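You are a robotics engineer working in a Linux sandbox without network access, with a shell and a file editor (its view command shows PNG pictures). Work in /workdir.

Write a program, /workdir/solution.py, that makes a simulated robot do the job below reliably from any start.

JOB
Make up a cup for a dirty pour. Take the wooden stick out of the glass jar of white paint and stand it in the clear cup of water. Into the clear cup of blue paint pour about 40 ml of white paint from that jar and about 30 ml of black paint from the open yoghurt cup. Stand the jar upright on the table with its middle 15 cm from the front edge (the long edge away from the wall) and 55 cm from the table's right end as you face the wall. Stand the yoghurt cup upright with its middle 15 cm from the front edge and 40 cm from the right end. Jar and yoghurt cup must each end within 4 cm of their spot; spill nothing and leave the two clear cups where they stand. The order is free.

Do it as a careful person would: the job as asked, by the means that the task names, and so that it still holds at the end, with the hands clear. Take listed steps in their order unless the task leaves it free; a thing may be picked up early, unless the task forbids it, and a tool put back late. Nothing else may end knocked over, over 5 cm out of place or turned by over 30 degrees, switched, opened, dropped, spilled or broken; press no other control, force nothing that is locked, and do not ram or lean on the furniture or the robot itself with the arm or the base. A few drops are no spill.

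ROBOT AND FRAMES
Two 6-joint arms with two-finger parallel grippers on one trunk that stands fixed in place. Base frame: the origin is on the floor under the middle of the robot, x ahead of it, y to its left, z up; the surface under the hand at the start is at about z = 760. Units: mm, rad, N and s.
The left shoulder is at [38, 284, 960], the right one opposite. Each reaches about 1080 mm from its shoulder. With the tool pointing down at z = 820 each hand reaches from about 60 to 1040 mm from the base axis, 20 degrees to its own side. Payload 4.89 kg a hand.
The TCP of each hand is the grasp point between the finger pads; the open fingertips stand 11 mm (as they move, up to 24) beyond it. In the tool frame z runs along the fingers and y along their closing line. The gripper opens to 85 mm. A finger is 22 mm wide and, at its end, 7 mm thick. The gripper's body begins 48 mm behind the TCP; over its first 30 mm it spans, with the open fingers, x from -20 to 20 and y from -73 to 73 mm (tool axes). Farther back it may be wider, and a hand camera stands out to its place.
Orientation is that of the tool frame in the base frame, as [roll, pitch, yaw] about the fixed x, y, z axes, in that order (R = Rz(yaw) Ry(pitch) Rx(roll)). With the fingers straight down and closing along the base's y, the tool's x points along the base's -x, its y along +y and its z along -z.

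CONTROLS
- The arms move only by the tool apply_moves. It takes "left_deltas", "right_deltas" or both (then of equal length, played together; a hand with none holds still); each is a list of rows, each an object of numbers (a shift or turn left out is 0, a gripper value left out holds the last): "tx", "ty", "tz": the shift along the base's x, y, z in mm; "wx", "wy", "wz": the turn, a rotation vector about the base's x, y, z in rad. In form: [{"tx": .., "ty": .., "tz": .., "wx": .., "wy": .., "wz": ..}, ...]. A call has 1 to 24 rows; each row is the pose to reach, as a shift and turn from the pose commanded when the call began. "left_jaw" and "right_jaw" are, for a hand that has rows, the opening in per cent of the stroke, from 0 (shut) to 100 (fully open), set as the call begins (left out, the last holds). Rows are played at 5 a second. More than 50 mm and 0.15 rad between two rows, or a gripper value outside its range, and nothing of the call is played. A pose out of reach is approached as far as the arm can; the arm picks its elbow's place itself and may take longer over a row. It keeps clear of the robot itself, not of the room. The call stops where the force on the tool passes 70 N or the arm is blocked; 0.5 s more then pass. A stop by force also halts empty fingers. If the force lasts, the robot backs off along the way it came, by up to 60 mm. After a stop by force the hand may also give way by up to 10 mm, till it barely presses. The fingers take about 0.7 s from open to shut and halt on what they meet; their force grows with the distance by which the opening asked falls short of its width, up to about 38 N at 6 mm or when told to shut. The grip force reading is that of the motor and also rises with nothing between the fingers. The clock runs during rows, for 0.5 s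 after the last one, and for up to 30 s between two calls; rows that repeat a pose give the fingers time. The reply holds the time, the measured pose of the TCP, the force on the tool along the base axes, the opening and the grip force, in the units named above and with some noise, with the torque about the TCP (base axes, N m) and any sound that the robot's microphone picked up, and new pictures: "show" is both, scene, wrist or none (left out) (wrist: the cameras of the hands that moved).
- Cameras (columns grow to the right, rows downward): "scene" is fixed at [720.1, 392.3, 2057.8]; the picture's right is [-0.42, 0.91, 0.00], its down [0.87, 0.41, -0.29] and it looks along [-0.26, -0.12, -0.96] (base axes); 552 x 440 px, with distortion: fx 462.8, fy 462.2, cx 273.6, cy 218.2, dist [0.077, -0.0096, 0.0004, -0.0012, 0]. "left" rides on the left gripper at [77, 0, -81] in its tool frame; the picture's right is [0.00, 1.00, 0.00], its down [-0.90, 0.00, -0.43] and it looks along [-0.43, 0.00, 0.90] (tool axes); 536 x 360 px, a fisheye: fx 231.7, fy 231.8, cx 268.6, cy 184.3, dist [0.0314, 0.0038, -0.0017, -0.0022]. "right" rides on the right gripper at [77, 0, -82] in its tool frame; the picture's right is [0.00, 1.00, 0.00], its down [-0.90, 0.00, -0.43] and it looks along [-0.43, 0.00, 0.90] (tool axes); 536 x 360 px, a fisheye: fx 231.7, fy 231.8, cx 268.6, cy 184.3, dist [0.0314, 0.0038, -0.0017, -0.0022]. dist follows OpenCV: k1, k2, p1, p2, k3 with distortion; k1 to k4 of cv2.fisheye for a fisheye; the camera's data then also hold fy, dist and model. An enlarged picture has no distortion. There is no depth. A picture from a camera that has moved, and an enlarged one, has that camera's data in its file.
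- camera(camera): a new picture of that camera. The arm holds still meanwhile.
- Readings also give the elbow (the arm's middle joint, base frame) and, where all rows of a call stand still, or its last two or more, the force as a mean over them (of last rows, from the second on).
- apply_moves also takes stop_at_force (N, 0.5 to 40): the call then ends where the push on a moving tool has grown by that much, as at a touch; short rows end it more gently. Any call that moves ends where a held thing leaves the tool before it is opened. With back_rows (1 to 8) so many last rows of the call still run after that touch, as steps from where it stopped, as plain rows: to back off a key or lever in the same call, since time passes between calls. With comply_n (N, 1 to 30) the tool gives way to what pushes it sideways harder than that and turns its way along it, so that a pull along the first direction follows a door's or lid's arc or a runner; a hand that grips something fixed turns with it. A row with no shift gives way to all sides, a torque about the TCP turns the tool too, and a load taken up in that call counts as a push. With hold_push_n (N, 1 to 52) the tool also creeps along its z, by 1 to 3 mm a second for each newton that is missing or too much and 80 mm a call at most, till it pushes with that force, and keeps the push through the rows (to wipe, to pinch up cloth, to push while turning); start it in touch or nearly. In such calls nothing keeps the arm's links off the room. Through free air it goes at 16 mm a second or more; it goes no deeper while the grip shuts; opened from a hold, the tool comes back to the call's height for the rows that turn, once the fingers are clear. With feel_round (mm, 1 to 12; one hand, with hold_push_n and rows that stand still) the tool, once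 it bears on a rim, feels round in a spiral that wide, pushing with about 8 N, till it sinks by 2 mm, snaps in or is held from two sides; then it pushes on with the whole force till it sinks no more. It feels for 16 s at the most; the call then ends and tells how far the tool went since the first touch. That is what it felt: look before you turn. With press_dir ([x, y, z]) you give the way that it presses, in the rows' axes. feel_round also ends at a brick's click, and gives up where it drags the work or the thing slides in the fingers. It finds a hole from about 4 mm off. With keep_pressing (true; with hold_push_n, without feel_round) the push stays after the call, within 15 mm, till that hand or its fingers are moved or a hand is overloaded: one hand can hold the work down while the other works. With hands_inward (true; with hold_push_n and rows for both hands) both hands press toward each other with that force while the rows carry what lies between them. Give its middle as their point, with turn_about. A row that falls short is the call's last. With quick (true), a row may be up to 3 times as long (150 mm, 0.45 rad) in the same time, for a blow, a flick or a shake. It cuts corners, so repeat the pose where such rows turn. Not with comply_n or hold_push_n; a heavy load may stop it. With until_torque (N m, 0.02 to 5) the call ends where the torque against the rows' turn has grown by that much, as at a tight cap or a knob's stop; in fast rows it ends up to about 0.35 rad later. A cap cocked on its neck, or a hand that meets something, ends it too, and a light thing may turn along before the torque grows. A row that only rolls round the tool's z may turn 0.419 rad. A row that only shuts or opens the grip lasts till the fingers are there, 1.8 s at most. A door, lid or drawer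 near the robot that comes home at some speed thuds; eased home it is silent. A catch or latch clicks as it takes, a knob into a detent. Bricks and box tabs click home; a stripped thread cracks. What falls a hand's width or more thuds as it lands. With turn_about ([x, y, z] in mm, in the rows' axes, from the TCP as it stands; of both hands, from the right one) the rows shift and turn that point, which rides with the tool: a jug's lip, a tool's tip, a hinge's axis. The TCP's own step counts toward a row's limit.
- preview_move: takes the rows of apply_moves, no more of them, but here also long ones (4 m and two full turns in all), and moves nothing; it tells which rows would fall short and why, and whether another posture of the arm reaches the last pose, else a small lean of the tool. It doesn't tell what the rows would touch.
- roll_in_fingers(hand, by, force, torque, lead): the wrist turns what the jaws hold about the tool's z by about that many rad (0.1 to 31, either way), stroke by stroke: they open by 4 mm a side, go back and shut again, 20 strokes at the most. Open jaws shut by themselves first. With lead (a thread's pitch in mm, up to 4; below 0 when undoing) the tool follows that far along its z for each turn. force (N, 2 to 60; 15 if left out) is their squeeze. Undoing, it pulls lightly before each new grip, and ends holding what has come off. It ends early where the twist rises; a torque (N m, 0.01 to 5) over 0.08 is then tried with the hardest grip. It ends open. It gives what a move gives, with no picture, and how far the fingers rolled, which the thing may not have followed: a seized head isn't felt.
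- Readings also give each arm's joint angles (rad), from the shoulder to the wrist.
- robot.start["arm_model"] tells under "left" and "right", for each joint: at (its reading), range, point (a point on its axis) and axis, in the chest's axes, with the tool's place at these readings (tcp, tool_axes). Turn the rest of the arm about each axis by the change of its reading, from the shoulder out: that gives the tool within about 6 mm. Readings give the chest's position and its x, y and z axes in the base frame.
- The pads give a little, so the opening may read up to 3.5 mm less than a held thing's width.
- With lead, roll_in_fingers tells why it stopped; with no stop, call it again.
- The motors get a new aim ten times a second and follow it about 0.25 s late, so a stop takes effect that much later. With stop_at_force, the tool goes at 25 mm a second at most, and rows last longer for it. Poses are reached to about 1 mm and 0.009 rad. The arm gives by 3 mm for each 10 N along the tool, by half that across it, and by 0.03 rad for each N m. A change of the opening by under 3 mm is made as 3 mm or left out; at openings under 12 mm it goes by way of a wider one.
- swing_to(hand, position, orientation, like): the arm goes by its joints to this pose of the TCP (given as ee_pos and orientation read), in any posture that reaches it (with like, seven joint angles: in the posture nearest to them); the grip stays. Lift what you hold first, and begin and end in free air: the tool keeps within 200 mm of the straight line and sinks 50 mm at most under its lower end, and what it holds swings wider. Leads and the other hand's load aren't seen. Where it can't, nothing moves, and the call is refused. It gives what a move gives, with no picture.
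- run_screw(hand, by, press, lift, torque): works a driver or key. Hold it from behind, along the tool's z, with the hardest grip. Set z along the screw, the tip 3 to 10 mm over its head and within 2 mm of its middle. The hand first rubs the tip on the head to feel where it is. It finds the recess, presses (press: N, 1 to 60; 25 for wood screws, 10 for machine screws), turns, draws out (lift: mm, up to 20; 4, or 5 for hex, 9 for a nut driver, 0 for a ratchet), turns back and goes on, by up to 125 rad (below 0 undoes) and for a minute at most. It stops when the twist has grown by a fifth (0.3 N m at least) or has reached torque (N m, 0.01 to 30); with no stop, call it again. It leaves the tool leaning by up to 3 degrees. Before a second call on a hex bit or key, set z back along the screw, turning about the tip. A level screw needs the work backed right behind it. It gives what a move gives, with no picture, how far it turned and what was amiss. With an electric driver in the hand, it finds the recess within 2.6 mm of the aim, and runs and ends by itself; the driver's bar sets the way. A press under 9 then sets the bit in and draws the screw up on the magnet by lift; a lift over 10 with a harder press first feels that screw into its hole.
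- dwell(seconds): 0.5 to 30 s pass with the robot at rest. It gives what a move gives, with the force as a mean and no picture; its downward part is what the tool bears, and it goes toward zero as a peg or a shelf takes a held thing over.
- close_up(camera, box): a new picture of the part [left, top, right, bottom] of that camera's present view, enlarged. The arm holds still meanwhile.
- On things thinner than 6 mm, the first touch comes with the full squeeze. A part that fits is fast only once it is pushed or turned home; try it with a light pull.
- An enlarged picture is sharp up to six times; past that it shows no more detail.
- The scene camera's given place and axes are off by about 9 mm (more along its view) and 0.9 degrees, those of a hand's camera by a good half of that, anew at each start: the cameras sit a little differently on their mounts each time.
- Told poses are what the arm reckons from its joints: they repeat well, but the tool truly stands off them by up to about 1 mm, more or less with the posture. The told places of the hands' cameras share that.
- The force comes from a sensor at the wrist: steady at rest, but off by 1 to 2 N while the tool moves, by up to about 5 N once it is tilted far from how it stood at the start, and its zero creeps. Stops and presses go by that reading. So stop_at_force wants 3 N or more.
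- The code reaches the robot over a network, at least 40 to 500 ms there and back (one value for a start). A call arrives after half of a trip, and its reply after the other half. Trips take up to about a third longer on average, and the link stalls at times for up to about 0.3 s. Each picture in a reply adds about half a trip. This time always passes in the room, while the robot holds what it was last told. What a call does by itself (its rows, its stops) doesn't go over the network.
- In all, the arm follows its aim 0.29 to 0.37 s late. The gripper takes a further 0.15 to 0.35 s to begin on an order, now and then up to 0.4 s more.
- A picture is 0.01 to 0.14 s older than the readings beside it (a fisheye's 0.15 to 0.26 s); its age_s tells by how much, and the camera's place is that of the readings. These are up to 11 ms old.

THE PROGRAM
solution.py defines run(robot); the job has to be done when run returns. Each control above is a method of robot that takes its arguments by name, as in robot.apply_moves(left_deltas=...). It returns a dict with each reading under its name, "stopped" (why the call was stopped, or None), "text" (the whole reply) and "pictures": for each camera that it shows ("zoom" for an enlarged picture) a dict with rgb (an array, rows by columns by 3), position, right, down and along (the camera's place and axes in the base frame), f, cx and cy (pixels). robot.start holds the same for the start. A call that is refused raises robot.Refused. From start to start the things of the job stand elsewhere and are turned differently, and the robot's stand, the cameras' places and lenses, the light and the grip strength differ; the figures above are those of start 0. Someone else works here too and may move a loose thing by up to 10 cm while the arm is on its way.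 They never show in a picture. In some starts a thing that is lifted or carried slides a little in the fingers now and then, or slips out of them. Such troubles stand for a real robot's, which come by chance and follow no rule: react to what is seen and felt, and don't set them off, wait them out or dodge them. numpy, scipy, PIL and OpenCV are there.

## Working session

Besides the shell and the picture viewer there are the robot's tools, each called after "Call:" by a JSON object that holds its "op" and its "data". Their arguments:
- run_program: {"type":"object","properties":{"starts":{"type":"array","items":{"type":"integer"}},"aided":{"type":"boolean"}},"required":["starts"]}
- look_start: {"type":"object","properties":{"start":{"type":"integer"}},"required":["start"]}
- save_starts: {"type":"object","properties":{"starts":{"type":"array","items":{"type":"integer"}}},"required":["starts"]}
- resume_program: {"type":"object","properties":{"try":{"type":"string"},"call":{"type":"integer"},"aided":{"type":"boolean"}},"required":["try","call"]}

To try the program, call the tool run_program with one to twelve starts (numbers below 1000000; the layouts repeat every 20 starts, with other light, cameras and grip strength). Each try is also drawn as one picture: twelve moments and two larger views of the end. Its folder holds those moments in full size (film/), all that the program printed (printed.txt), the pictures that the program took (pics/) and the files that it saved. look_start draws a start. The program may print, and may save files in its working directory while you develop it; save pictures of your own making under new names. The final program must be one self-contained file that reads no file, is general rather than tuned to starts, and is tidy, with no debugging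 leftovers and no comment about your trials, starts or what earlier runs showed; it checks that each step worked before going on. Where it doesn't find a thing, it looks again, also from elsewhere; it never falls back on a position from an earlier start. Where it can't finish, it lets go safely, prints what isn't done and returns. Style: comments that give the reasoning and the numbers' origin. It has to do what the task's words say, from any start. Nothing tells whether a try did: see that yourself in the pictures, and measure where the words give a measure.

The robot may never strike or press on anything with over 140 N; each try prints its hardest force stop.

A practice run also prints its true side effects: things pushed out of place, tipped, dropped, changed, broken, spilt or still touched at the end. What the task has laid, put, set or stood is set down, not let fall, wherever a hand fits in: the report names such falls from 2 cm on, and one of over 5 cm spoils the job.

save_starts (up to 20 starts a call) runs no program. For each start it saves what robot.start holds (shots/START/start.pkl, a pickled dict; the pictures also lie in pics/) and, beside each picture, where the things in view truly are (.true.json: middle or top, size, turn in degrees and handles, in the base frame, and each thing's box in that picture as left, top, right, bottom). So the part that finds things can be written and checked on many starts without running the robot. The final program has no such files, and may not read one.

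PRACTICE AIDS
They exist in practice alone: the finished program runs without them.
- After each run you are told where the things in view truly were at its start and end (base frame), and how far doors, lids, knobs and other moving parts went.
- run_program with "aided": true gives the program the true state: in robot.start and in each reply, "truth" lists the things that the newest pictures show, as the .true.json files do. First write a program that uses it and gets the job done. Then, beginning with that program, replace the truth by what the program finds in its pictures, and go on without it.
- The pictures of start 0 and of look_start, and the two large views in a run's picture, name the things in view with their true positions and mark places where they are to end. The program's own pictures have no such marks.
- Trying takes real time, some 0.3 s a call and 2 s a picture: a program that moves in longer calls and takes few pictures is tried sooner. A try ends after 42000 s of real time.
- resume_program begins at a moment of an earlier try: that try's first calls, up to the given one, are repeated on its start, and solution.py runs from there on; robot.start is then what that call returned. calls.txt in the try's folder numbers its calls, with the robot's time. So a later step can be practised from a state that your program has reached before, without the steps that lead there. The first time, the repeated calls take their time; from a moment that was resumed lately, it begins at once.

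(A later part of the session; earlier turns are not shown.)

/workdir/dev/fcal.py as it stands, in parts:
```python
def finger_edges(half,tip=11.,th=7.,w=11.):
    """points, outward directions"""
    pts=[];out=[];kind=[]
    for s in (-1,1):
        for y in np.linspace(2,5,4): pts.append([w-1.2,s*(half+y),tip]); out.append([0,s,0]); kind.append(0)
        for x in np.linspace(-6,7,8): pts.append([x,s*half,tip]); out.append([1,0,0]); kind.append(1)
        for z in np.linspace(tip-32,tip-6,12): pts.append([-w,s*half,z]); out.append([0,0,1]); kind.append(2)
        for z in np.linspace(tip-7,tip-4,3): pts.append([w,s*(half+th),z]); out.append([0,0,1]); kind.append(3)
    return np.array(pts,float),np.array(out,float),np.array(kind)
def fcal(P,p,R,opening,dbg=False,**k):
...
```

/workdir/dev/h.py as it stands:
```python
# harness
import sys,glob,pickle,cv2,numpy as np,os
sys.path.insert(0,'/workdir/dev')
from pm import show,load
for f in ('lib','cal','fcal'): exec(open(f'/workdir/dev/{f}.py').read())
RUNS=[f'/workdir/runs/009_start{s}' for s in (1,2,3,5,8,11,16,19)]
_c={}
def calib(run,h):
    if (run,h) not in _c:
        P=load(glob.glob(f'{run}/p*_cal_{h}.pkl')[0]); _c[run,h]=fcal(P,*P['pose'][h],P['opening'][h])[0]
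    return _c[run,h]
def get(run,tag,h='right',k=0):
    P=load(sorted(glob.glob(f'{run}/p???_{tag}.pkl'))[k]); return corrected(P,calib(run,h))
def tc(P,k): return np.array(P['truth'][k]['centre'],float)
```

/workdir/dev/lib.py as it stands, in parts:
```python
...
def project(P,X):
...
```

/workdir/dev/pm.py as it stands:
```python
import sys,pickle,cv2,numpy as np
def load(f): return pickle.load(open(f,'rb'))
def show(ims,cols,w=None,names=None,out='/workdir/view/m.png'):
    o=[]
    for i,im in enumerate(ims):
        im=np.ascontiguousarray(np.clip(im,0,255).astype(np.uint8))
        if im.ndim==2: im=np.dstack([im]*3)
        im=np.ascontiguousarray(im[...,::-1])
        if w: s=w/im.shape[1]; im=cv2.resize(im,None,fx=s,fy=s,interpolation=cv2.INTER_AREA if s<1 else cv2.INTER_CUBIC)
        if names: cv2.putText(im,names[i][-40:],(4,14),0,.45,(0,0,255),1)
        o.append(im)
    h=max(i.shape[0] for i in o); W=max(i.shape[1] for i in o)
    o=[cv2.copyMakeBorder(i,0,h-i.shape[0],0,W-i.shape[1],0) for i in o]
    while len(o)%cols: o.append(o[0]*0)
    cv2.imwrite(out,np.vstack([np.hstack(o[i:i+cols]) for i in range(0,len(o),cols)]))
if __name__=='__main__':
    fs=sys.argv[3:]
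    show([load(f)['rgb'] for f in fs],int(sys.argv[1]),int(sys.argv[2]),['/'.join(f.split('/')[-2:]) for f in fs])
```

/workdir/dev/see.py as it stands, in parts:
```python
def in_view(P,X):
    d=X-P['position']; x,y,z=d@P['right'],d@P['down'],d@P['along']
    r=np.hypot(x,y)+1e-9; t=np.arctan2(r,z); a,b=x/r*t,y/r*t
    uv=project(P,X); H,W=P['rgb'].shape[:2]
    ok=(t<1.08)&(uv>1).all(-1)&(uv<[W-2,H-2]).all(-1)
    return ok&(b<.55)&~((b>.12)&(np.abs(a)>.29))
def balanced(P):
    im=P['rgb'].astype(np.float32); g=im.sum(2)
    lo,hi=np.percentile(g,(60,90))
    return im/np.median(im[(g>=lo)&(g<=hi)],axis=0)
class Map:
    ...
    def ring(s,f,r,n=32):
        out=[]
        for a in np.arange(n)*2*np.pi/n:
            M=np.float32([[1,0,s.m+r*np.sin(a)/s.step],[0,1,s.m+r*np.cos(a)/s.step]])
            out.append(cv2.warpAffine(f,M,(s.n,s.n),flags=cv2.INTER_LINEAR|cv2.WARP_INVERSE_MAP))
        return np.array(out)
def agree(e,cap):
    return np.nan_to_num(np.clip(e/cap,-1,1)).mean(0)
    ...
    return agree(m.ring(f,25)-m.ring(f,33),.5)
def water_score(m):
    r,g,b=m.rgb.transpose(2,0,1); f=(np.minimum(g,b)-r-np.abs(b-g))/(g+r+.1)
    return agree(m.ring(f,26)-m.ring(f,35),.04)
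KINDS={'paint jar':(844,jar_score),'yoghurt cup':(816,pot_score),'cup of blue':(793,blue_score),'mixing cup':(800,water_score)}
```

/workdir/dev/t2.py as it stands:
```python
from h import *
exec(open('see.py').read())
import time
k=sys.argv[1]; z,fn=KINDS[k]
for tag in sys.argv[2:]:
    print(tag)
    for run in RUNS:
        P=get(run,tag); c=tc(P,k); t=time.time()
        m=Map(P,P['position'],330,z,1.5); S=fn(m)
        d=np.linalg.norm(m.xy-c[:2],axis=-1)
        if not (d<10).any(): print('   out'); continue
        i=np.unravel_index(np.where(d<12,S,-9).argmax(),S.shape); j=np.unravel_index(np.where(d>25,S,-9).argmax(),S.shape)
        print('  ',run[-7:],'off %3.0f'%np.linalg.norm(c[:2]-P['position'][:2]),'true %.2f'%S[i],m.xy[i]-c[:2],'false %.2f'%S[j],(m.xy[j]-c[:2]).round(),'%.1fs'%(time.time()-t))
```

View /workdir/view/m.png

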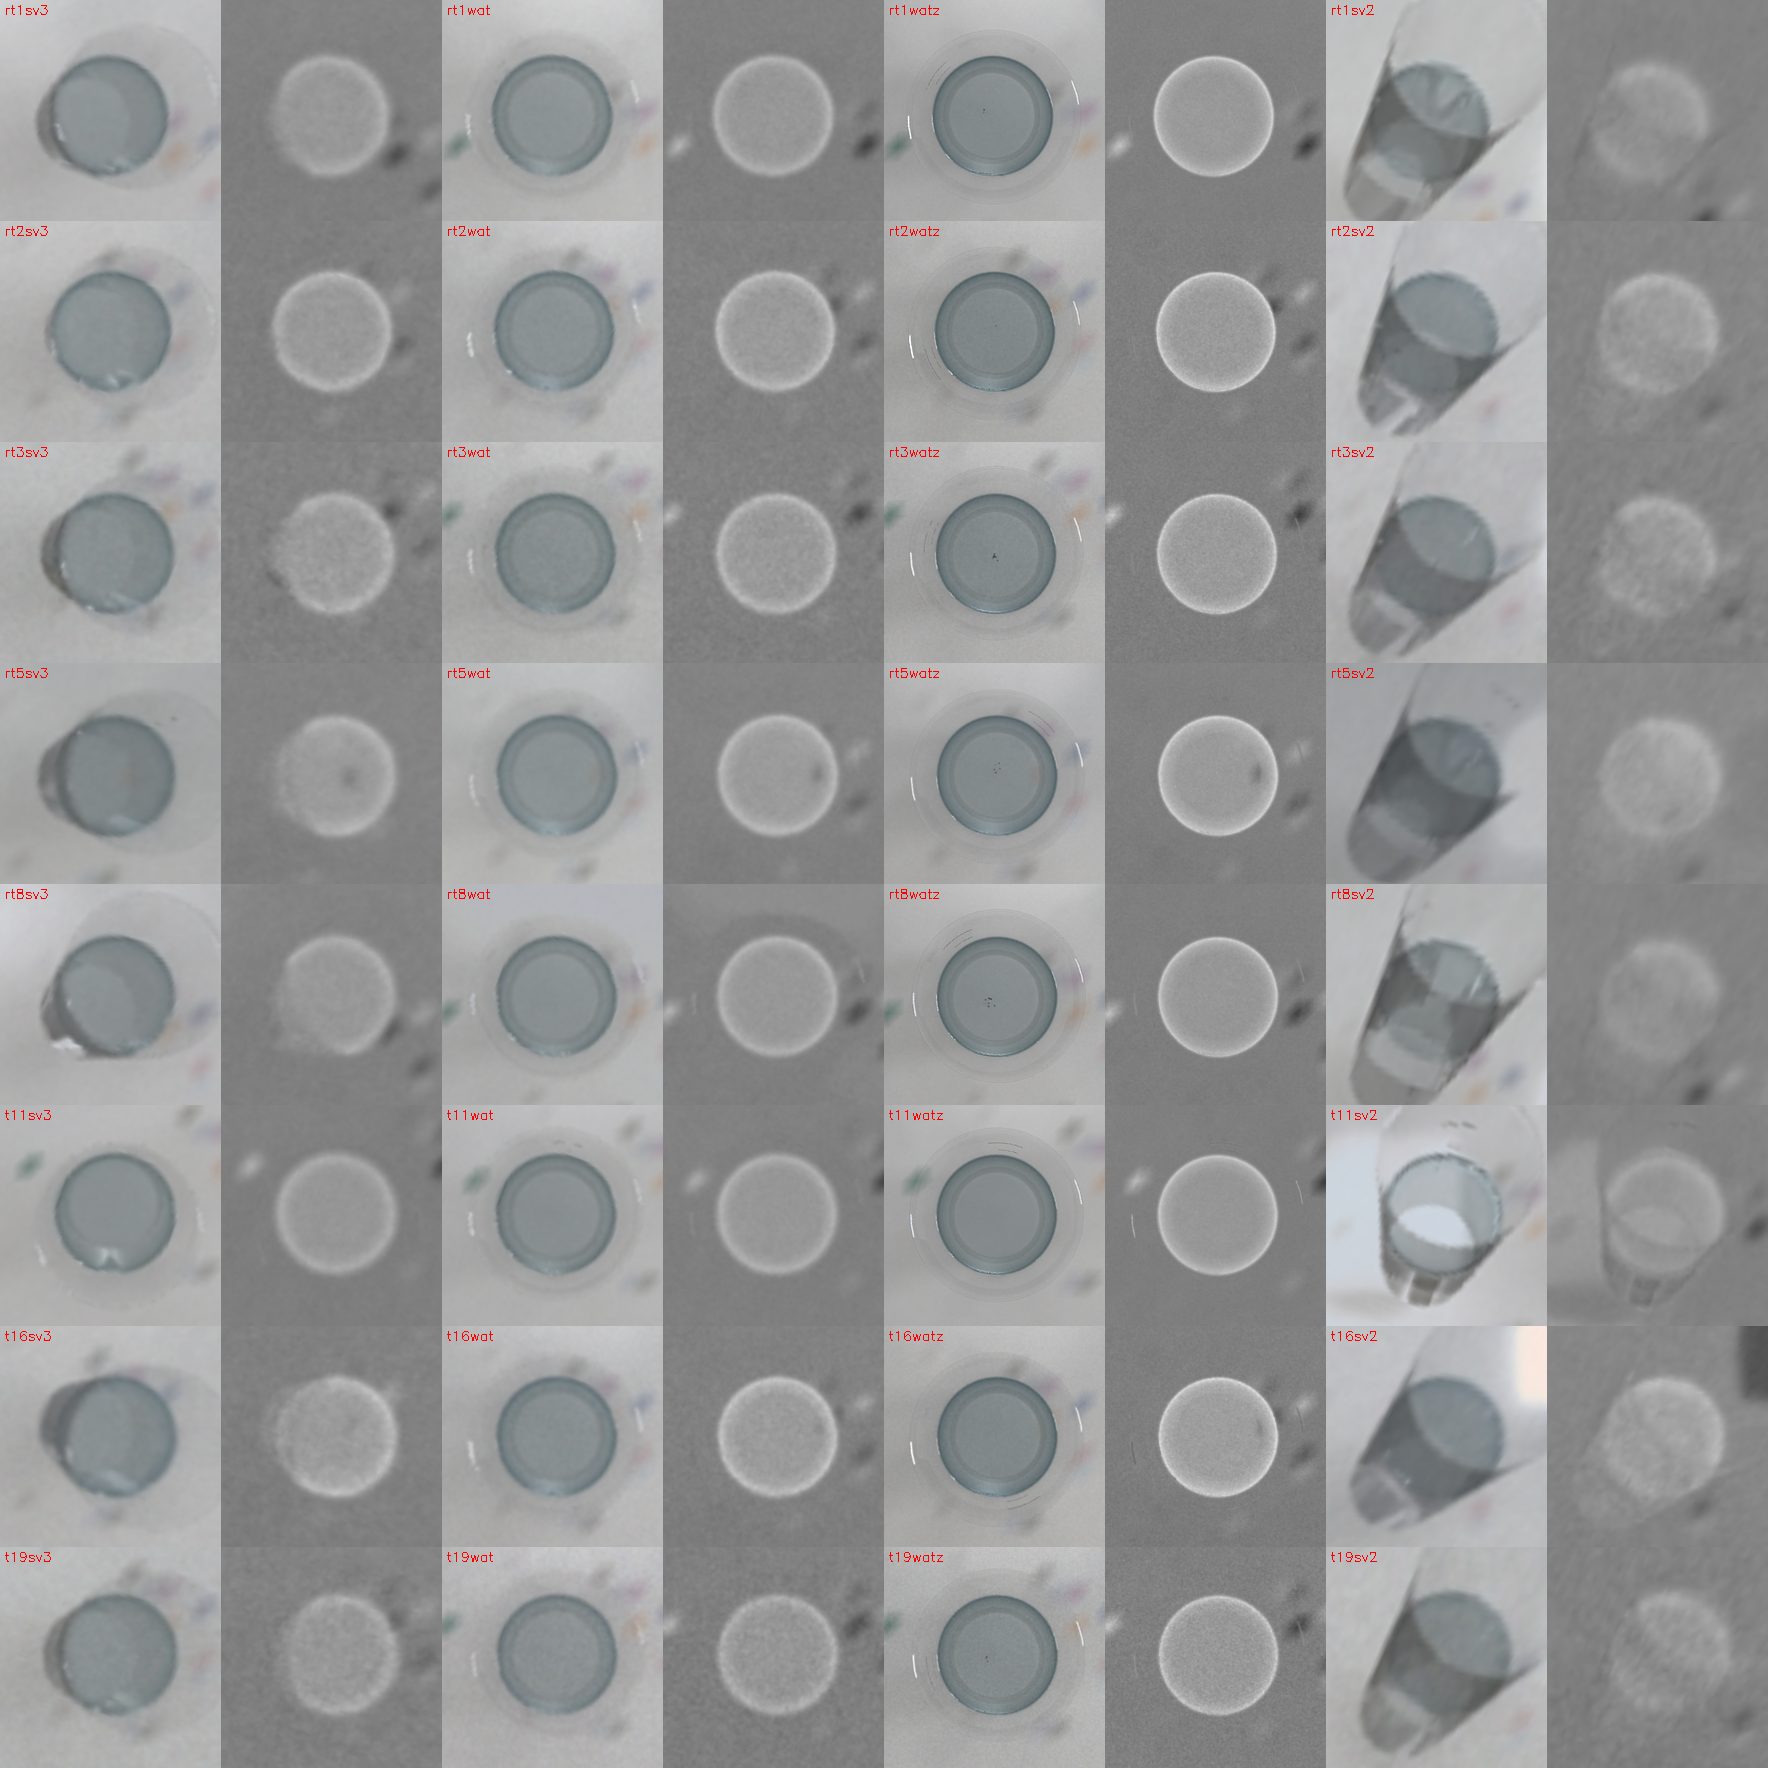

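```bash
cd /workdir/dev; python3 - <<'E'
s=open('see.py').read()
a=s.index('def water_score'); b=s.index('KINDS=')
s=s[:a]+'''def water_score(m):
    r,g,b=m.rgb.transpose(2,0,1); f=((g+b)/2-r)/(g+r+.1); v=np.log(g+.05)
    teal=np.where((f<.1)&(g>.35),f,0).clip(0,None)+0*f
    return agree(np.minimum((m.ring(teal,28)-m.ring(teal,32.5))/.04,(m.ring(v,32.5)-m.ring(v,28))/.2),1)*np.clip(agree(m.ring(teal,15,8),.02),0,1)
'''+s[b:].replace('800,water','805,water')
s+='''
def locate(P,kind,centre,reach):
    z,score=KINDS[kind]
    for half,step in ((reach,1.5),(4,.4)):
        m=Map(P,centre,half,z,step); S=score(m); centre=m.xy[np.unravel_index(S.argmax(),S.shape)]
    w=np.clip(S-.9*S.max(),1e-9,None)
    return (m.xy*w[...,None]).sum((0,1))/w.sum(),S.max()
'''
open('see.py','w').write(s)
E
python3 t2.py 'mixing cup' sv3 sv2 wat sw0 stover jset | cut -c1-90
cat > t4.py <<'E'
import h
from h import *
exec(open('see.py').read())
for kw in (dict(),dict(tip=10.6,w=10.7),dict(tip=10.6),dict(w=10.7),dict(tip=11.4),dict(w=11.3)):
    E=[];cs=[]
    for run in RUNS:
        P=load(glob.glob(f'{run}/p*_cal_right.pkl')[0]); r=fcal(P,*P['pose']['right'],P['opening']['right'],**kw); h._c[run,'right']=r[0]; cs.append(np.r_[r[0][:3],r[2],r[3]])
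        e=[]
        for k,tag in (('paint jar','stz0'),('paint jar','stz1'),('paint jar','sv3'),('paint jar','jpre'),('mixing cup','watz'),('mixing cup','stover'),('cup of blue','sv0'),('yoghurt cup','ypre')):
            P=get(run,tag); c=tc(P,k)[:2]; xy,s=locate(P,k,c,10); e.append(xy-c)
        E.append(e)
    E=np.array(E); print(kw,np.mean(cs,0)); print('  mean',E.mean(0).ravel().round(1)); print('  std ',E.std(0).ravel().round(1))
E
python3 t4.py
```

```text
sv3
   _start1 off 128 true 0.69 [ 3.2  -1.81] false 0.02 [ 2. 27.] 0.2s
   _start2 off  93 true 0.91 [-0.31  0.43] false 0.04 [319. 152.] 0.2s
   _start3 off 127 true 0.70 [0.08 1.  ] false 0.08 [  18. -341.] 0.2s
   _start5 off 149 true 0.71 [1.05 1.59] false 0.02 [297. 116.] 0.2s
   _start8 off 155 true 0.60 [0.26 2.59] false 0.05 [  86. -294.] 0.2s
   start11 off  51 true 0.83 [-0.73  2.91] false 0.03 [ -4. -26.] 0.2s
   start16 off 151 true 0.79 [0.44 2.77] false 0.02 [-12.  24.] 0.2s
   start19 off 131 true 0.63 [-1.25  2.42] false 0.02 [  66. -308.] 0.2s
sv2
   _start1 off 339 true 0.26 [ 6.   -3.21] false 0.01 [221.  96.] 0.2s
   _start2 off 296 true 0.53 [ 1.59 -0.46] false 0.03 [198. 175.] 0.2s
   _start3 off 311 true 0.43 [ 2.38 -0.81] false 0.02 [178.  91.] 0.2s
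   _start5 off 337 true 0.44 [3.04 1.33] false 0.10 [ 128. -368.] 0.2s
   _start8 off 384 true 0.24 [3.4  2.24] false 0.03 [213.  98.] 0.2s
   start11 off 213 true 0.15 [0.06 3.1 ] false 0.02 [332. 215.] 0.2s
   start16 off 290 true 0.58 [0.05 3.62] false 0.03 [ 23. -11.] 0.2s
   start19 off 318 true 0.25 [-1.95  6.82] false 0.01 [ 103. -310.] 0.2s
wat
   _start1 off   4 true 0.93 [ 2.2  -0.31] false 0.03 [ 20. -21.] 0.2s
   _start2 off   5 true 0.93 [-0.02  0.73] false 0.04 [325. 148.] 0.2s
   _start3 off   2 true 0.92 [0.28 1.1 ] false 0.04 [  3. -36.] 0.2s
   _start5 off   3 true 0.92 [0.35 1.69] false 0.03 [ 2. 26.] 0.2s
   _start8 off   6 true 0.94 [1.11 2.34] false 0.03 [ 10. -26.] 0.2s
   start11 off   1 true 0.93 [-0.94  1.19] false 0.02 [  8. -26.] 0.2s
   start16 off   7 true 0.93 [0.82 2.41] false 0.03 [-2. 29.] 0.2s
   start19 off   3 true 0.85 [-1.54  2.91] false 0.03 [  3. -35.] 0.2s
sw0
   _start1 off  76 true 0.67 [2.41 0.19] false 0.03 [37. -7.] 0.2s
   _start2 off  75 true 0.76 [0.29 0.15] false 0.04 [29.  3.] 0.2s
   _start3 off  71 true 0.69 [-0.12  2.4 ] false 0.05 [261. 161.] 0.2s
   _start5 off  75 true 0.70 [0.97 1.8 ] false 0.04 [31. 11.] 0.2s
   _start8 off  72 true 0.71 [1.2  1.51] false 0.04 [30.  5.] 0.2s
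   start11 off  72 true 0.66 [0.17 1.6 ] false 0.02 [27. 11.] 0.2s
   start16 off  76 true 0.77 [0.21 1.88] false 0.05 [29. 11.] 0.2s
   start19 off  72 true 0.70 [-0.32  1.52] false 0.03 [258. 150.] 0.2s
stover
   _start1 off  73 true 0.93 [-0.26  1.67] false 0.03 [ 16. -19.] 0.2s
   _start2 off  77 true 0.95 [-0.53 -0.91] false 0.02 [ 7. 26.] 0.2s
   _start3 off  77 true 0.90 [-1.09  0.47] false 0.12 [   9. -292.] 0.2s
   _start5 off  73 true 0.93 [-1.73 -0.05] false 0.03 [-11.  28.] 0.2s
   _start8 off  76 true 0.91 [-0.65  1.12] false 0.12 [  64. -269.] 0.2s
   start11 off  77 true 0.13 [-2.29 -0.35] false 0.03 [  67. -314.] 0.2s
   start16 off  74 true 0.94 [-1.81 -0.23] false 0.03 [-9. 27.] 0.2s
   start19 off  76 true 0.77 [-1.33 -0.99] false 0.13 [  45. -290.] 0.2s
jset
   _start1 off 238 true 0.17 [ 0.84 -0.63] false 0.00 [  22. -104.] 0.2s
   _start2 off 266 true 0.30 [-0.42  0.29] false 0.01 [-29.  18.] 0.2s
   _start3 off 254 true 0.29 [0.27 2.48] false 0.01 [-30.  14.] 0.2s
   _start5 off 267 true 0.22 [1.35 3.54] false 0.02 [-26.  16.] 0.2s
   _start8 off 247 true 0.16 [1.67 1.18] false 0.01 [-31.  10.] 0.2s
   start11 off 239 true 0.13 [-0.33  1.62] false 0.01 [-27.  18.] 0.2s
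   start16 off 265 true 0.38 [0.59 2.17] false 0.02 [-25. -23.] 0.1s
   start19 off 256 true 0.14 [1.05 2.89] false 0.00 [-15. -74.] 0.2s
{} [-0.67  1.29  0.63  0.68 -0.35  0.48  0.36  0.5 ]
  mean [ 0.3  1.4 -0.2  1.3  0.4  2.   1.1  1.9  0.8  0.7 -1.1  0.2  0.4  1.6 -1.1  0.1]
  std  [0.8 0.9 0.7 0.9 2.3 1.2 0.7 0.8 1.1 0.7 0.6 0.9 1.1 0.9 0.8 0.9]
{'tip': 10.6, 'w': 10.7} [-0.63  1.28  0.23  0.39 -0.24  0.24  0.    0.36]
  mean [ 0.2  1.  -0.5  0.9  0.3  1.5  0.8  1.7  0.6  0.2 -0.5  0.   0.1  0.9 -1.4 -0.3]
  std  [0.8 0.8 0.7 0.9 2.3 1.  0.7 0.8 1.1 0.8 0.7 0.9 1.2 1.2 0.9 0.9]
{'tip': 10.6} [-0.67  1.44  0.27  0.67 -0.36  0.48  0.36  0.51]
  mean [ 0.4  1.4 -0.3  1.2  0.7  1.9  1.   1.8  0.7  0.5 -1.   0.1  0.4  1.5 -1.2 -0.1]
  std  [0.8 0.9 0.7 0.9 2.3 1.2 0.7 0.8 1.1 0.7 0.6 0.9 1.1 1.  0.8 0.9]
{'w': 10.7} [-0.63  1.11  0.58  0.39 -0.24  0.24  0.01  0.36]
  mean [ 0.2  1.1 -0.3  1.   0.   1.6  1.   1.7  0.6  0.3 -0.6  0.   0.   1.  -1.3 -0.1]
  std  [0.9 0.8 0.7 0.9 2.4 1.  0.7 0.8 1.1 0.8 0.7 0.9 1.2 1.1 0.9 0.9]
{'tip': 11.4} [-0.67  1.13  0.98  0.68 -0.35  0.48  0.36  0.5 ]
  mean [ 0.3  1.5 -0.1  1.3  0.2  2.2  1.2  2.   0.9  0.9 -1.3  0.2  0.4  1.7 -1.   0.2]
  std  [0.8 0.9 0.7 0.9 2.3 1.2 0.7 0.8 1.1 0.7 0.6 0.9 1.1 0.9 0.8 0.9]
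{'w': 11.3} [-0.84  1.51  0.6   1.07 -0.39  0.66  0.75  0.66]
  mean [ 0.5  1.7 -0.1  1.4  1.1  2.5  1.3  2.1  1.   1.  -1.6  0.4  0.9  2.1 -0.9  0.2]
  std  [0.8 1.1 0.7 1.1 2.4 1.6 0.7 0.9 1.1 1.  1.4 0.9 1.2 1.5 0.8 0.9]
```

```bash
cd /workdir/dev; sed -i 's/tip=11.,th=7.,w=11./tip=10.6,th=7.,w=10.6/' fcal.py; cat >> see.py <<'E'
UP=np.array([0,0,1.])
def slant(az,el):
    az,el=np.radians(az),np.radians(el)
    return np.stack(np.broadcast_arrays(np.cos(az)*np.cos(el),np.sin(az)*np.cos(el),np.sin(el)),-1)
def pick(P,X,img):
    uv=project(P,X)
    return ndimage.map_coordinates(img,[uv[...,1],uv[...,0]],order=1)
def woodiness(P):
    r,g,b=cv2.GaussianBlur(balanced(P),(0,0),1.).transpose(2,0,1)+.03
    return np.clip(np.log(r/b)/.2,0,1)*np.clip((.75-np.log(r/g))/.2,0,1)*np.clip((.95-b)/.25,0,1)
def find_stick(pics,centre,rim,radius):
    maps=[woodiness(P) for P in pics]
    def score(h):
        d=slant(h[:,2],h[:,3]); top=np.c_[h[:,:2],np.full(len(h),rim)]+h[:,4:]*d
        body=top[:,None]-np.arange(2,40,5)[:,None]*d[:,None]
        total=0
        for P,f in zip(pics,maps):
            w=np.cross(d,top-P['position']); w=(w/np.linalg.norm(w,axis=1)[:,None])[:,None]
            on=np.minimum(pick(P,body-2.5*w,f),pick(P,body+2.5*w,f))+pick(P,body,f)
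            off=pick(P,body-6*w,f)+pick(P,body+6*w,f)
            total=total+(on-off).mean(1)/2+.3*(pick(P,top-1.5*d,f)-pick(P,top+1.5*d,f))
        return total/len(pics)
    az,turn,el,out=[a.ravel() for a in np.meshgrid(np.arange(0,360,5.),np.arange(-20,21,10.),np.arange(48,80,5.),np.arange(36,62,5.))]
    h=np.c_[centre+(radius-2)*slant(az,0)[:,:2],az+turn,el,out]
    rng=np.random.default_rng(0)
    for spread in (1,1,.7,.5,.35,.25,.15):
        h=h[np.argsort(-score(h))[:60]]
        h=np.r_[h,np.repeat(h,40,0)+rng.normal(size=(2400,5))*spread*[1.5,1.5,4,3,3]]
    s=score(h); b=h[np.argsort(-s)[:30]].mean(0); d=slant(b[2],b[3])
    return np.r_[b[:2],rim]+b[4]*d,d,s.max(),b
E
sed -i '1i from scipy import ndimage' see.py
cat > t5.py <<'E'
from h import *
exec(open('see.py').read())
import time
ims=[]
for k,tags,rim,r in (('paint jar',('st0','st1'),844,24),('mixing cup',('sw0','sw1'),841,35),('paint jar',('jpre',),844,24),('mixing cup',('wat',),841,35),('paint jar',('stpre',),844,24)):
  for run in RUNS:
    t=time.time(); pics=[get(run,t) for t in tags]; P=pics[0]
    c=locate(P,k,tc(P,k)[:2],10)[0]
    top,d,s,b=find_stick(pics,c,rim,r)
    st=P['truth']['stir stick']; dt=slant(st['yaw'],st['tilt']); tt=tc(P,'stir stick')+70*dt
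    print(tags,run[-7:],'%.2f'%s,top-tt,b[2]-360,st['yaw'],b[3].round(1),st['tilt'],b[4].round(1),np.linalg.norm(b[:2]-c).round(1),'%.1fs'%(time.time()-t))
    if run==RUNS[0]: ims+=[woodiness(p)*255 for p in pics]
show(ims,3)
E
python3 t5.py
```

```text
('st0', 'st1') _start1 1.03 [1.69 0.48 1.47] -98.05331718980989 -99.0 59.2 58 47.5 22.0 0.4s
('st0', 'st1') _start2 0.99 [0.18 0.71 0.5 ] -98.04845921610394 -99.0 59.3 58 46.4 22.0 0.4s
('st0', 'st1') _start3 0.99 [-0.1   2.17  0.75] -99.28049933147508 -99.0 58.6 58 47.0 22.0 0.4s
('st0', 'st1') _start5 0.96 [1.15 2.28 0.77] -97.0473663162773 -99.0 57.5 58 47.6 20.8 0.4s
('st0', 'st1') _start8 1.00 [0.55 2.12 1.72] -99.86496545154569 -99.0 58.4 58 48.2 21.2 0.4s
('st0', 'st1') start11 1.02 [-0.39  1.26  0.59] -97.5551538459735 -99.0 58.9 58 46.7 21.7 0.4s
('st0', 'st1') start16 0.95 [ 0.3   2.58 -0.01] -98.00730057534952 -99.0 58.7 58 46.1 21.5 0.4s
('st0', 'st1') start19 0.95 [-0.34  1.44 -0.29] -97.19822344989933 -99.0 57.8 58 46.2 20.9 0.4s
('sw0', 'sw1') _start1 1.12 [ 1.3  -0.06  0.83] -100.53233416780591 -99.0 55.3 55 47.6 32.1 0.3s
('sw0', 'sw1') _start2 1.09 [-0.17  0.7  -0.22] -97.80339294556751 -98.0 55.5 55 46.3 32.4 0.3s
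('sw0', 'sw1') _start3 1.10 [-0.14  1.75  0.6 ] -100.3600745912089 -100.0 55.6 55 47.2 32.5 0.3s
('sw0', 'sw1') _start5 1.04 [ 0.13  1.86 -0.02] -99.85458355339767 -100.0 54.5 55 47.1 31.8 0.3s
('sw0', 'sw1') _start8 1.10 [ 1.2   1.13 -0.3 ] -99.5929776626466 -100.0 54.8 55 46.5 32.5 0.3s
('sw0', 'sw1') start11 1.15 [-1.41  0.72 -0.03] -98.88823369488154 -99.0 55.4 55 46.5 32.2 0.3s
('sw0', 'sw1') start16 1.03 [-0.45  1.69 -1.36] -99.34227586529937 -99.0 55.0 55 45.1 32.6 0.3s
('sw0', 'sw1') start19 1.07 [-0.89  0.85 -1.13] -97.9233796922968 -98.0 54.6 55 45.6 32.6 0.3s
('jpre',) _start1 0.53 [314.04  25.23  12.21] -312.9494489294575 -99.0 55.8 55 57.5 23.7 0.2s
('jpre',) _start2 0.57 [299.92  -0.63   7.24] -300.9590265240824 -98.0 47.9 55 57.4 22.9 0.2s
('jpre',) _start3 0.58 [289.26   9.    13.86] -305.29936358069654 -100.0 52.4 55 62.1 18.5 0.2s
('jpre',) _start5 0.60 [239.63  -0.94  12.3 ] -232.6377099314747 -100.0 49.9 55 62.3 17.4 0.2s
('jpre',) _start8 0.54 [304.78   9.91  21.85] -316.42873702645386 -100.0 63.1 55 64.1 18.8 0.2s
('jpre',) start11 0.49 [288.76  23.63  12.95] -303.45906092336753 -99.0 56.6 55 57.8 22.8 0.2s
('jpre',) start16 0.56 [297.4  -11.99  13.91] -293.20167986764716 -99.0 61.6 55 56.0 24.1 0.2s
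('jpre',) start19 0.52 [229.69  14.49   0.45] -223.34144527432846 -98.0 51.1 55 46.0 24.8 0.2s
('wat',) _start1 0.06 [-259.73  161.39  -17.06] -300.12995833023746 -99.0 69.9 58 26.9 29.1 0.2s
('wat',) _start2 0.07 [-174.3   172.82    4.41] -357.22902956162653 -99.0 47.1 58 63.8 33.9 0.2s
('wat',) _start3 0.10 [-245.49  163.93   -0.9 ] -229.52841127176814 -99.0 96.3 58 41.7 37.5 0.2s
('wat',) _start5 0.07 [-263.42  144.9     3.92] -163.56345149998788 -99.0 45.2 58 65.3 32.4 0.2s
('wat',) _start8 0.18 [-256.2   162.51   -6.36] -272.47856498845755 -99.0 98.8 58 36.4 33.7 0.2s
('wat',) start11 0.12 [-167.38  101.86   -6.16] 3.8314542870013497 -99.0 41.3 58 54.9 33.5 0.2s
('wat',) start16 0.07 [-182.41  185.82    2.14] -319.5001069534267 -99.0 47.9 58 60.0 34.8 0.2s
('wat',) start19 0.08 [-166.66  161.32    0.78] -331.6848211733598 -99.0 44.4 58 61.7 34.6 0.2s
('stpre',) _start1 0.56 [-39.21  67.07  -6.06] -192.18816458011756 -99.0 50.0 58 43.5 24.6 0.2s
('stpre',) _start2 0.61 [17.95 75.72  0.63] -267.8305416100579 -99.0 72.3 58 42.0 21.5 0.2s
('stpre',) _start3 0.52 [18.89 79.56  3.01] -272.5916717861063 -99.0 81.6 58 42.8 28.5 0.2s
('stpre',) _start5 0.60 [-52.22  75.3    4.04] -202.08449471265553 -99.0 46.7 58 59.6 24.9 0.2s
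('stpre',) _start8 0.54 [29.   64.01  5.31] -301.37437900769726 -99.0 85.5 58 44.8 23.6 0.2s
('stpre',) start11 0.50 [-42.01  65.78  -5.95] -197.24648201404275 -99.0 46.7 58 45.9 22.4 0.2s
('stpre',) start16 0.61 [-55.69  22.52   9.99] -145.6568890139917 -99.0 44.8 58 70.0 22.0 0.2s
('stpre',) start19 0.55 [-40.27  67.25  -5.81] -204.1622962730601 -99.0 50.3 58 43.6 24.3 0.2s
```

View /workdir/view/m.png

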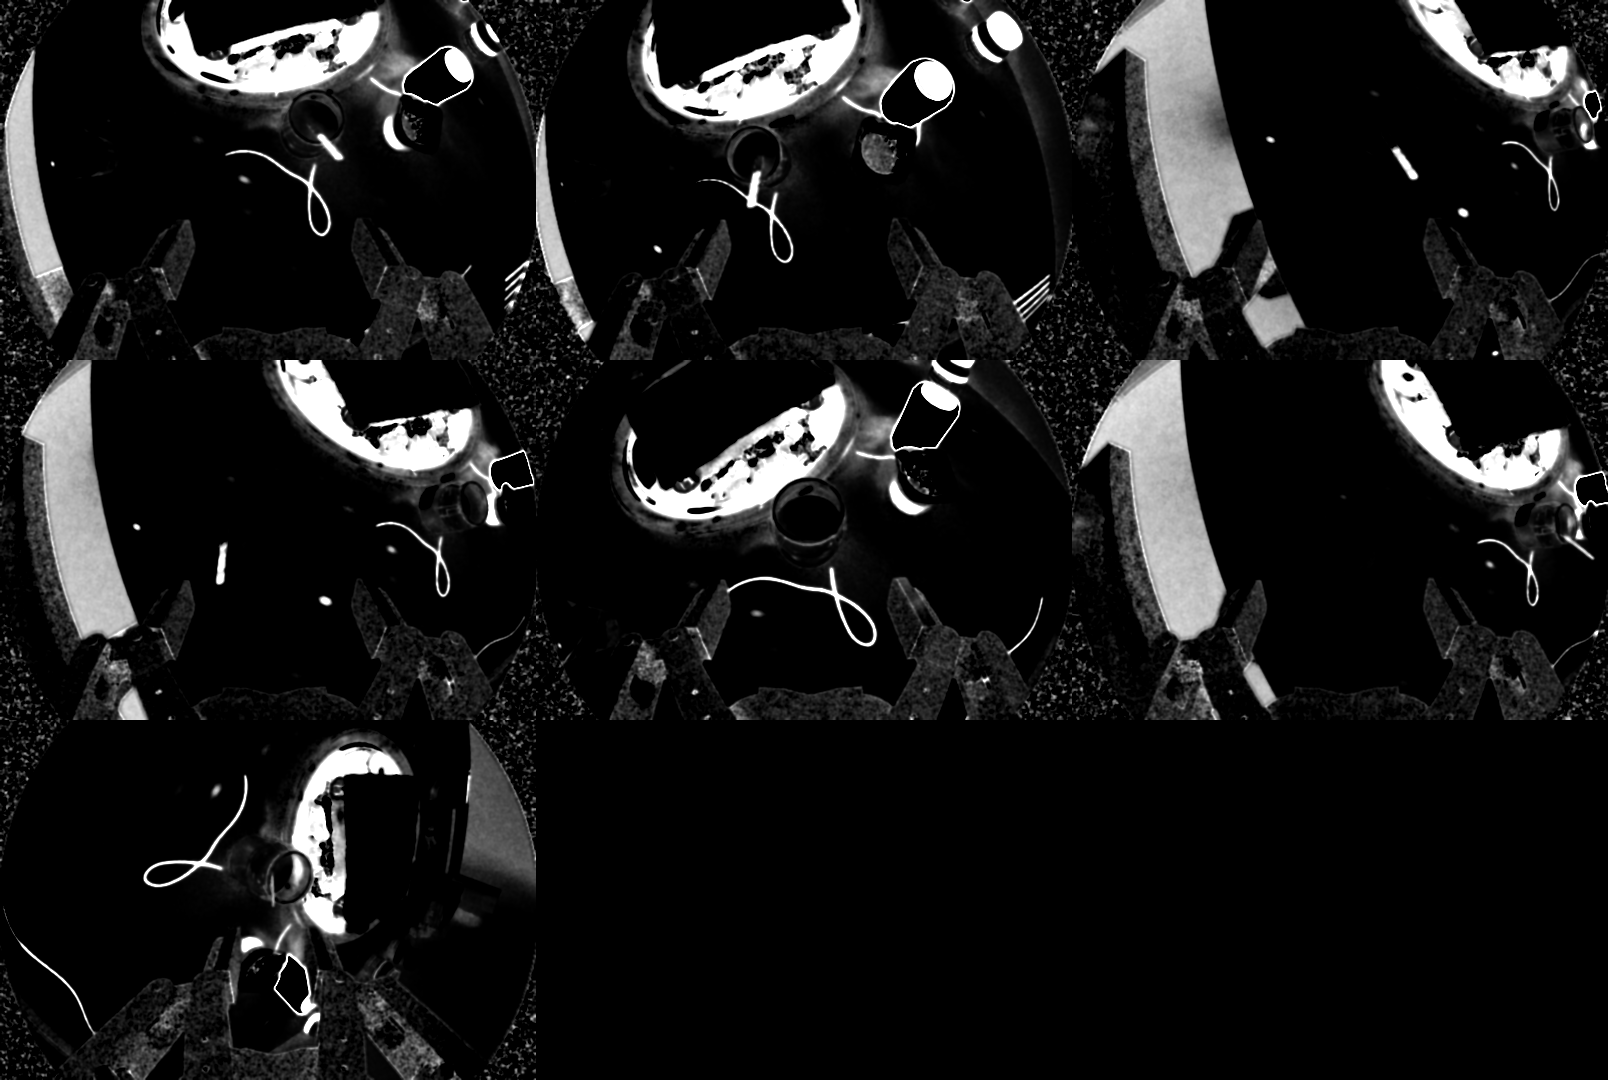

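```bash
cd /workdir; cat runs/009_start11/printed.txt; cat runs/009_start19/printed.txt; cat runs/009_start1/printed.txt; cd dev; cat >> see.py <<'E'
def table_corner(P):
    g=np.log(balanced(P)[...,2]+.05)
    def edge(turn,across,along):
        a,u,v=np.meshgrid(turn,across,along,indexing='ij')
        n=slant(a,0); X=np.r_[P['position'][:2],760]+u[...,None]*n+v[...,None]*np.cross(UP,n)
        seen=in_view(P,X-5*n)&in_view(P,X+5*n)
        inner=pick(P,X+5*n,g)
        step=np.clip((inner-pick(P,X-5*n,g))/.5,-1,1)*(inner>-.5)*seen
        s=ndimage.uniform_filter1d(step.sum(2)/np.maximum(seen.sum(2),len(along)/2),5,axis=1)
        i,j=np.unravel_index(s.argmax(),s.shape)
        return turn[i],across[j],s[i,j]
    turn,front,s0=edge(np.arange(-20,20.1,.5),np.arange(-300,200,2.),np.arange(-100,400,10.))
    _,right,s1=edge([turn+90],np.arange(-500,100,2.),-front-np.arange(10,250,10.))
    print(s0,s1)
    return P['position'][:2]+front*slant(turn,0)[:2]+right*slant(turn+90,0)[:2],turn
E
cat > t6.py <<'E'
from h import *
exec(open('see.py').read())
for run in RUNS:
    P=get(run,'cal_right'); print(table_corner(P),P['truth']['table front strip'])
E
python3 t6.py
```

```text
   stgrip 34.2 rel [ 0.22  0.01 69.81] tilt 58 yaw -99.0 open 1.6 16.4
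   stout 37.6 rel [ 0.73  0.48 69.67] tilt 58 yaw -99.0 open 1.6 16.3
   stover 41.1 rel [-0.11 -0.19 70.2 ] tilt 89 yaw -84.0 open 1.6 16.1
STOP apply_moves stopped in row 8 (right hand): the force on the tool changed by as much as was asked; the commanded pose now lies on the row's line, as far along as the tool got
touch [599.7, 110.7, 903.9] [0.3, 0.8, 1.3]
   stin 51.0 rel [ 0.24  0.44 69.92] tilt 65 yaw -99.0 open 1.6 16.3
MOVED strel stir stick [598.0, 95.0, 829.0] -99.0 -> [597.0, 93.0, 822.0] -99.0 55
   jgrip 72.8 rel [-2.61  0.44 12.03] tilt 0 yaw -90.0 open 64.4 23.1
   jup 76.3 rel [-2.68  0.5  11.69] tilt 0 yaw -90.0 open 64.4 22.1
   jover 80.8 rel [-3.01 -0.25 11.64] tilt 1 yaw -75.0 open 64.4 22.3
   jtilt 84.0 rel [-3.45  0.21 12.75] tilt 30 yaw -68.0 open 64.4 23.1
   jback 98.7 rel [-3.23  0.   13.03] tilt 1 yaw -72.0 open 64.4 22.8
   jgoal 102.4 rel [-2.89  0.49 12.75] tilt 2 yaw -67.0 open 64.4 23.0
STOP apply_moves stopped in row 8 (right hand): the force on the tool changed by as much as was asked; the commanded pose now lies on the row's line, as far along as the tool got
touch 2.8716444550482265
MOVED jset paint jar [530.0, -50.0, 906.0] -67.0 -> [531.0, -48.0, 802.0] -64.0 0
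   ygrip 123.5 rel [-17.98   0.95  22.29] tilt 0 yaw -91.0 open 62.0 11.2
   yup 127.0 rel [-17.46   0.62  22.5 ] tilt 0 yaw -91.0 open 62.0 11.0
   yover 132.2 rel [-19.79   1.23  26.04] tilt 2 yaw -77.0 open 62.0 11.4
   ytilt 135.3 rel [-20.66   1.07  25.7 ] tilt 30 yaw -73.0 open 62.0 11.3
   yback 150.1 rel [-20.67   1.07  25.65] tilt 2 yaw -77.0 open 62.0 10.9
   ygoal 153.1 rel [-20.3    0.99  25.33] tilt 2 yaw -72.0 open 62.0 10.9
STOP apply_moves stopped in row 6 (right hand): the force on the tool changed by as much as was asked; the commanded pose now lies on the row's line, as far along as the tool got
touch 5.170565523567802
MOVED yset yoghurt cup [531.0, -200.0, 888.0] -72.0 -> [531.0, -200.0, 788.0] -72.0 0
   stgrip 39.7 rel [-0.22 -0.74 69.08] tilt 58 yaw -99.0 open 1.4 15.7
   stout 43.5 rel [ 0.41  0.28 69.42] tilt 58 yaw -99.0 open 1.4 16.2
   stover 47.8 rel [ 0.45  0.4  70.2 ] tilt 90 yaw -61.0 open 1.4 16.3
STOP apply_moves stopped in row 8 (right hand): the force on the tool changed by as much as was asked; the commanded pose now lies on the row's line, as far along as the tool got
touch [547.1, 228.6, 904.5] [-0.8, 0.2, 0.3]
   stin 58.8 rel [ 0.58  0.27 70.2 ] tilt 65 yaw -99.0 open 1.4 16.2
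MOVED strel stir stick [544.0, 213.0, 829.0] -99.0 -> [544.0, 211.0, 822.0] -98.0 55
   jgrip 84.8 rel [-2.98  0.21 12.25] tilt 0 yaw -90.0 open 64.4 22.8
   jup 88.8 rel [-2.57  0.15 11.92] tilt 1 yaw -90.0 open 64.4 22.9
   jover 93.6 rel [-3.69 -0.25 12.07] tilt 1 yaw -75.0 open 64.4 23.2
   jtilt 97.3 rel [-3.42  0.23 12.24] tilt 32 yaw -70.0 open 64.4 22.7
   jback 112.6 rel [-2.75  0.68 12.04] tilt 0 yaw -75.0 open 64.4 22.3
   jgoal 116.4 rel [-2.8  -0.09 12.4 ] tilt 0 yaw -70.0 open 64.4 22.9
STOP apply_moves stopped in row 9 (right hand): the force on the tool changed by as much as was asked; the commanded pose now lies on the row's line, as far along as the tool got
touch 0.17164445504818104
MOVED jset paint jar [480.0, 51.0, 907.0] -70.0 -> [480.0, 51.0, 802.0] -70.0 0
   ygrip 140.0 rel [-18.43   0.96  22.57] tilt 0 yaw -92.0 open 61.6 12.6
   yup 144.0 rel [-20.14   0.85  24.8 ] tilt 2 yaw -92.0 open 61.6 12.7
   yover 149.5 rel [-22.8    1.96  28.6 ] tilt 3 yaw -78.0 open 61.6 13.3
   ytilt 153.2 rel [-22.66   1.53  28.2 ] tilt 29 yaw -73.0 open 61.6 12.6
   yback 168.4 rel [-23.61   1.12  28.94] tilt 3 yaw -77.0 open 61.6 13.4
   ygoal 171.5 rel [-22.55   1.83  28.54] tilt 3 yaw -72.0 open 61.6 12.8
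STOP apply_moves stopped in row 5 (right hand): the force on the tool changed by as much as was asked; the commanded pose now lies on the row's line, as far along as the tool got
touch 8.47056552356787
MOVED yset yoghurt cup [482.0, -101.0, 884.0] -72.0 -> [481.0, -100.0, 788.0] -72.0 0
   stgrip 32.2 rel [-0.45  0.01 68.87] tilt 58 yaw -99.0 open 1.5 33.2
   stout 35.5 rel [ 0.06  0.6  69.12] tilt 58 yaw -99.0 open 1.5 32.5
   stover 39.2 rel [ 0.33  0.87 69.  ] tilt 90 yaw -130.0 open 1.5 33.1
STOP apply_moves stopped in row 9 (right hand): the force on the tool changed by as much as was asked; the commanded pose now lies on the row's line, as far along as the tool got
touch [512.0, 218.4, 902.9] [-0.1, 0.8, 1.1]
   stin 49.1 rel [ 0.81  0.7  68.76] tilt 64 yaw -99.0 open 1.5 32.8
MOVED strel stir stick [509.0, 204.0, 830.0] -99.0 -> [509.0, 200.0, 822.0] -99.0 55
   jgrip 70.5 rel [-2.63  0.17 12.28] tilt 0 yaw -89.0 open 64.5 39.6
   jup 74.0 rel [-2.75  0.31 12.18] tilt 0 yaw -89.0 open 64.5 39.5
   jover 80.7 rel [-1.95 -0.27 11.56] tilt 0 yaw -74.0 open 64.5 39.8
   jtilt 83.8 rel [-1.76 -0.52 12.17] tilt 32 yaw -69.0 open 64.5 39.9
   jback 98.2 rel [-2.11  0.21 11.84] tilt 0 yaw -74.0 open 64.5 39.7
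   jgoal 102.9 rel [-2.75 -0.2  11.55] tilt 0 yaw -69.0 open 64.5 39.9
STOP apply_moves stopped in row 9 (right hand): the force on the tool changed by as much as was asked; the commanded pose now lies on the row's line, as far along as the tool got
touch 0.2716444550482038
MOVED jset paint jar [480.0, 51.0, 907.0] -69.0 -> [481.0, 51.0, 802.0] -69.0 0
   ygrip 124.1 rel [-18.08   0.52  22.75] tilt 0 yaw -91.0 open 61.2 14.2
   yup 127.6 rel [-18.16   0.84  22.95] tilt 0 yaw -91.0 open 61.2 13.9
   yover 134.7 rel [-17.86   0.72  22.95] tilt 0 yaw -76.0 open 61.2 14.0
   ytilt 137.8 rel [-17.29   1.14  22.59] tilt 32 yaw -71.0 open 61.2 13.5
   yback 152.2 rel [-17.03   1.33  22.74] tilt 0 yaw -76.0 open 61.2 13.6
   ygoal 155.6 rel [-17.57   1.41  22.8 ] tilt 0 yaw -71.0 open 61.2 14.0
STOP apply_moves stopped in row 9 (right hand): the force on the tool changed by as much as was asked; the commanded pose now lies on the row's line, as far along as the tool got
touch 0.3705655235678478
MOVED yset yoghurt cup [481.0, -100.0, 892.0] -71.0 -> [481.0, -100.0, 788.0] -71.0 0
0.8951882781982421 0.9882898330688477
(array([ 326.27, -498.06]), np.float64(0.0)) {'name': 'table front strip', 'top': [465.0, 350.0, 760.0], 'size': [1100.0, 240.0], 'yaw': -90.0}
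0.8838784332275391 0.9852476664951869
(array([ 327.64, -551.78]), np.float64(0.0)) {'name': 'table front strip', 'top': [465.0, 300.0, 760.0], 'size': [1100.0, 240.0], 'yaw': -90.0}
0.8740393218994139 0.9789186750139509
(array([ 327.87, -501.31]), np.float64(0.0)) {'name': 'table front strip', 'top': [465.0, 350.0, 760.0], 'size': [1100.0, 240.0], 'yaw': -90.0}
0.8708031005859376 0.9512227739606585
(array([ 325.99, -502.5 ]), np.float64(0.0)) {'name': 'table front strip', 'top': [465.0, 350.0, 760.0], 'size': [1100.0, 240.0], 'yaw': -90.0}
0.8168313293457032 0.9969274219713713
(array([ 277.24, -501.22]), np.float64(0.0)) {'name': 'table front strip', 'top': [415.0, 350.0, 760.0], 'size': [1100.0, 240.0], 'yaw': -90.0}
0.9518875122070313 0.7295041243235271
(array([ 380.1 , -601.67]), np.float64(0.0)) {'name': 'table front strip', 'top': [515.0, 250.0, 760.0], 'size': [1100.0, 240.0], 'yaw': -90.0}
0.9252467498779297 0.7475695610046386
(array([ 375.55, -501.21]), np.float64(-0.5)) {'name': 'table front strip', 'top': [515.0, 350.0, 760.0], 'size': [1100.0, 240.0], 'yaw': -90.0}
0.8731669769287109 0.9984383446829659
(array([ 325.55, -504.16]), np.float64(-0.5)) {'name': 'table front strip', 'top': [465.0, 350.0, 760.0], 'size': [1100.0, 240.0], 'yaw': -90.0}
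```

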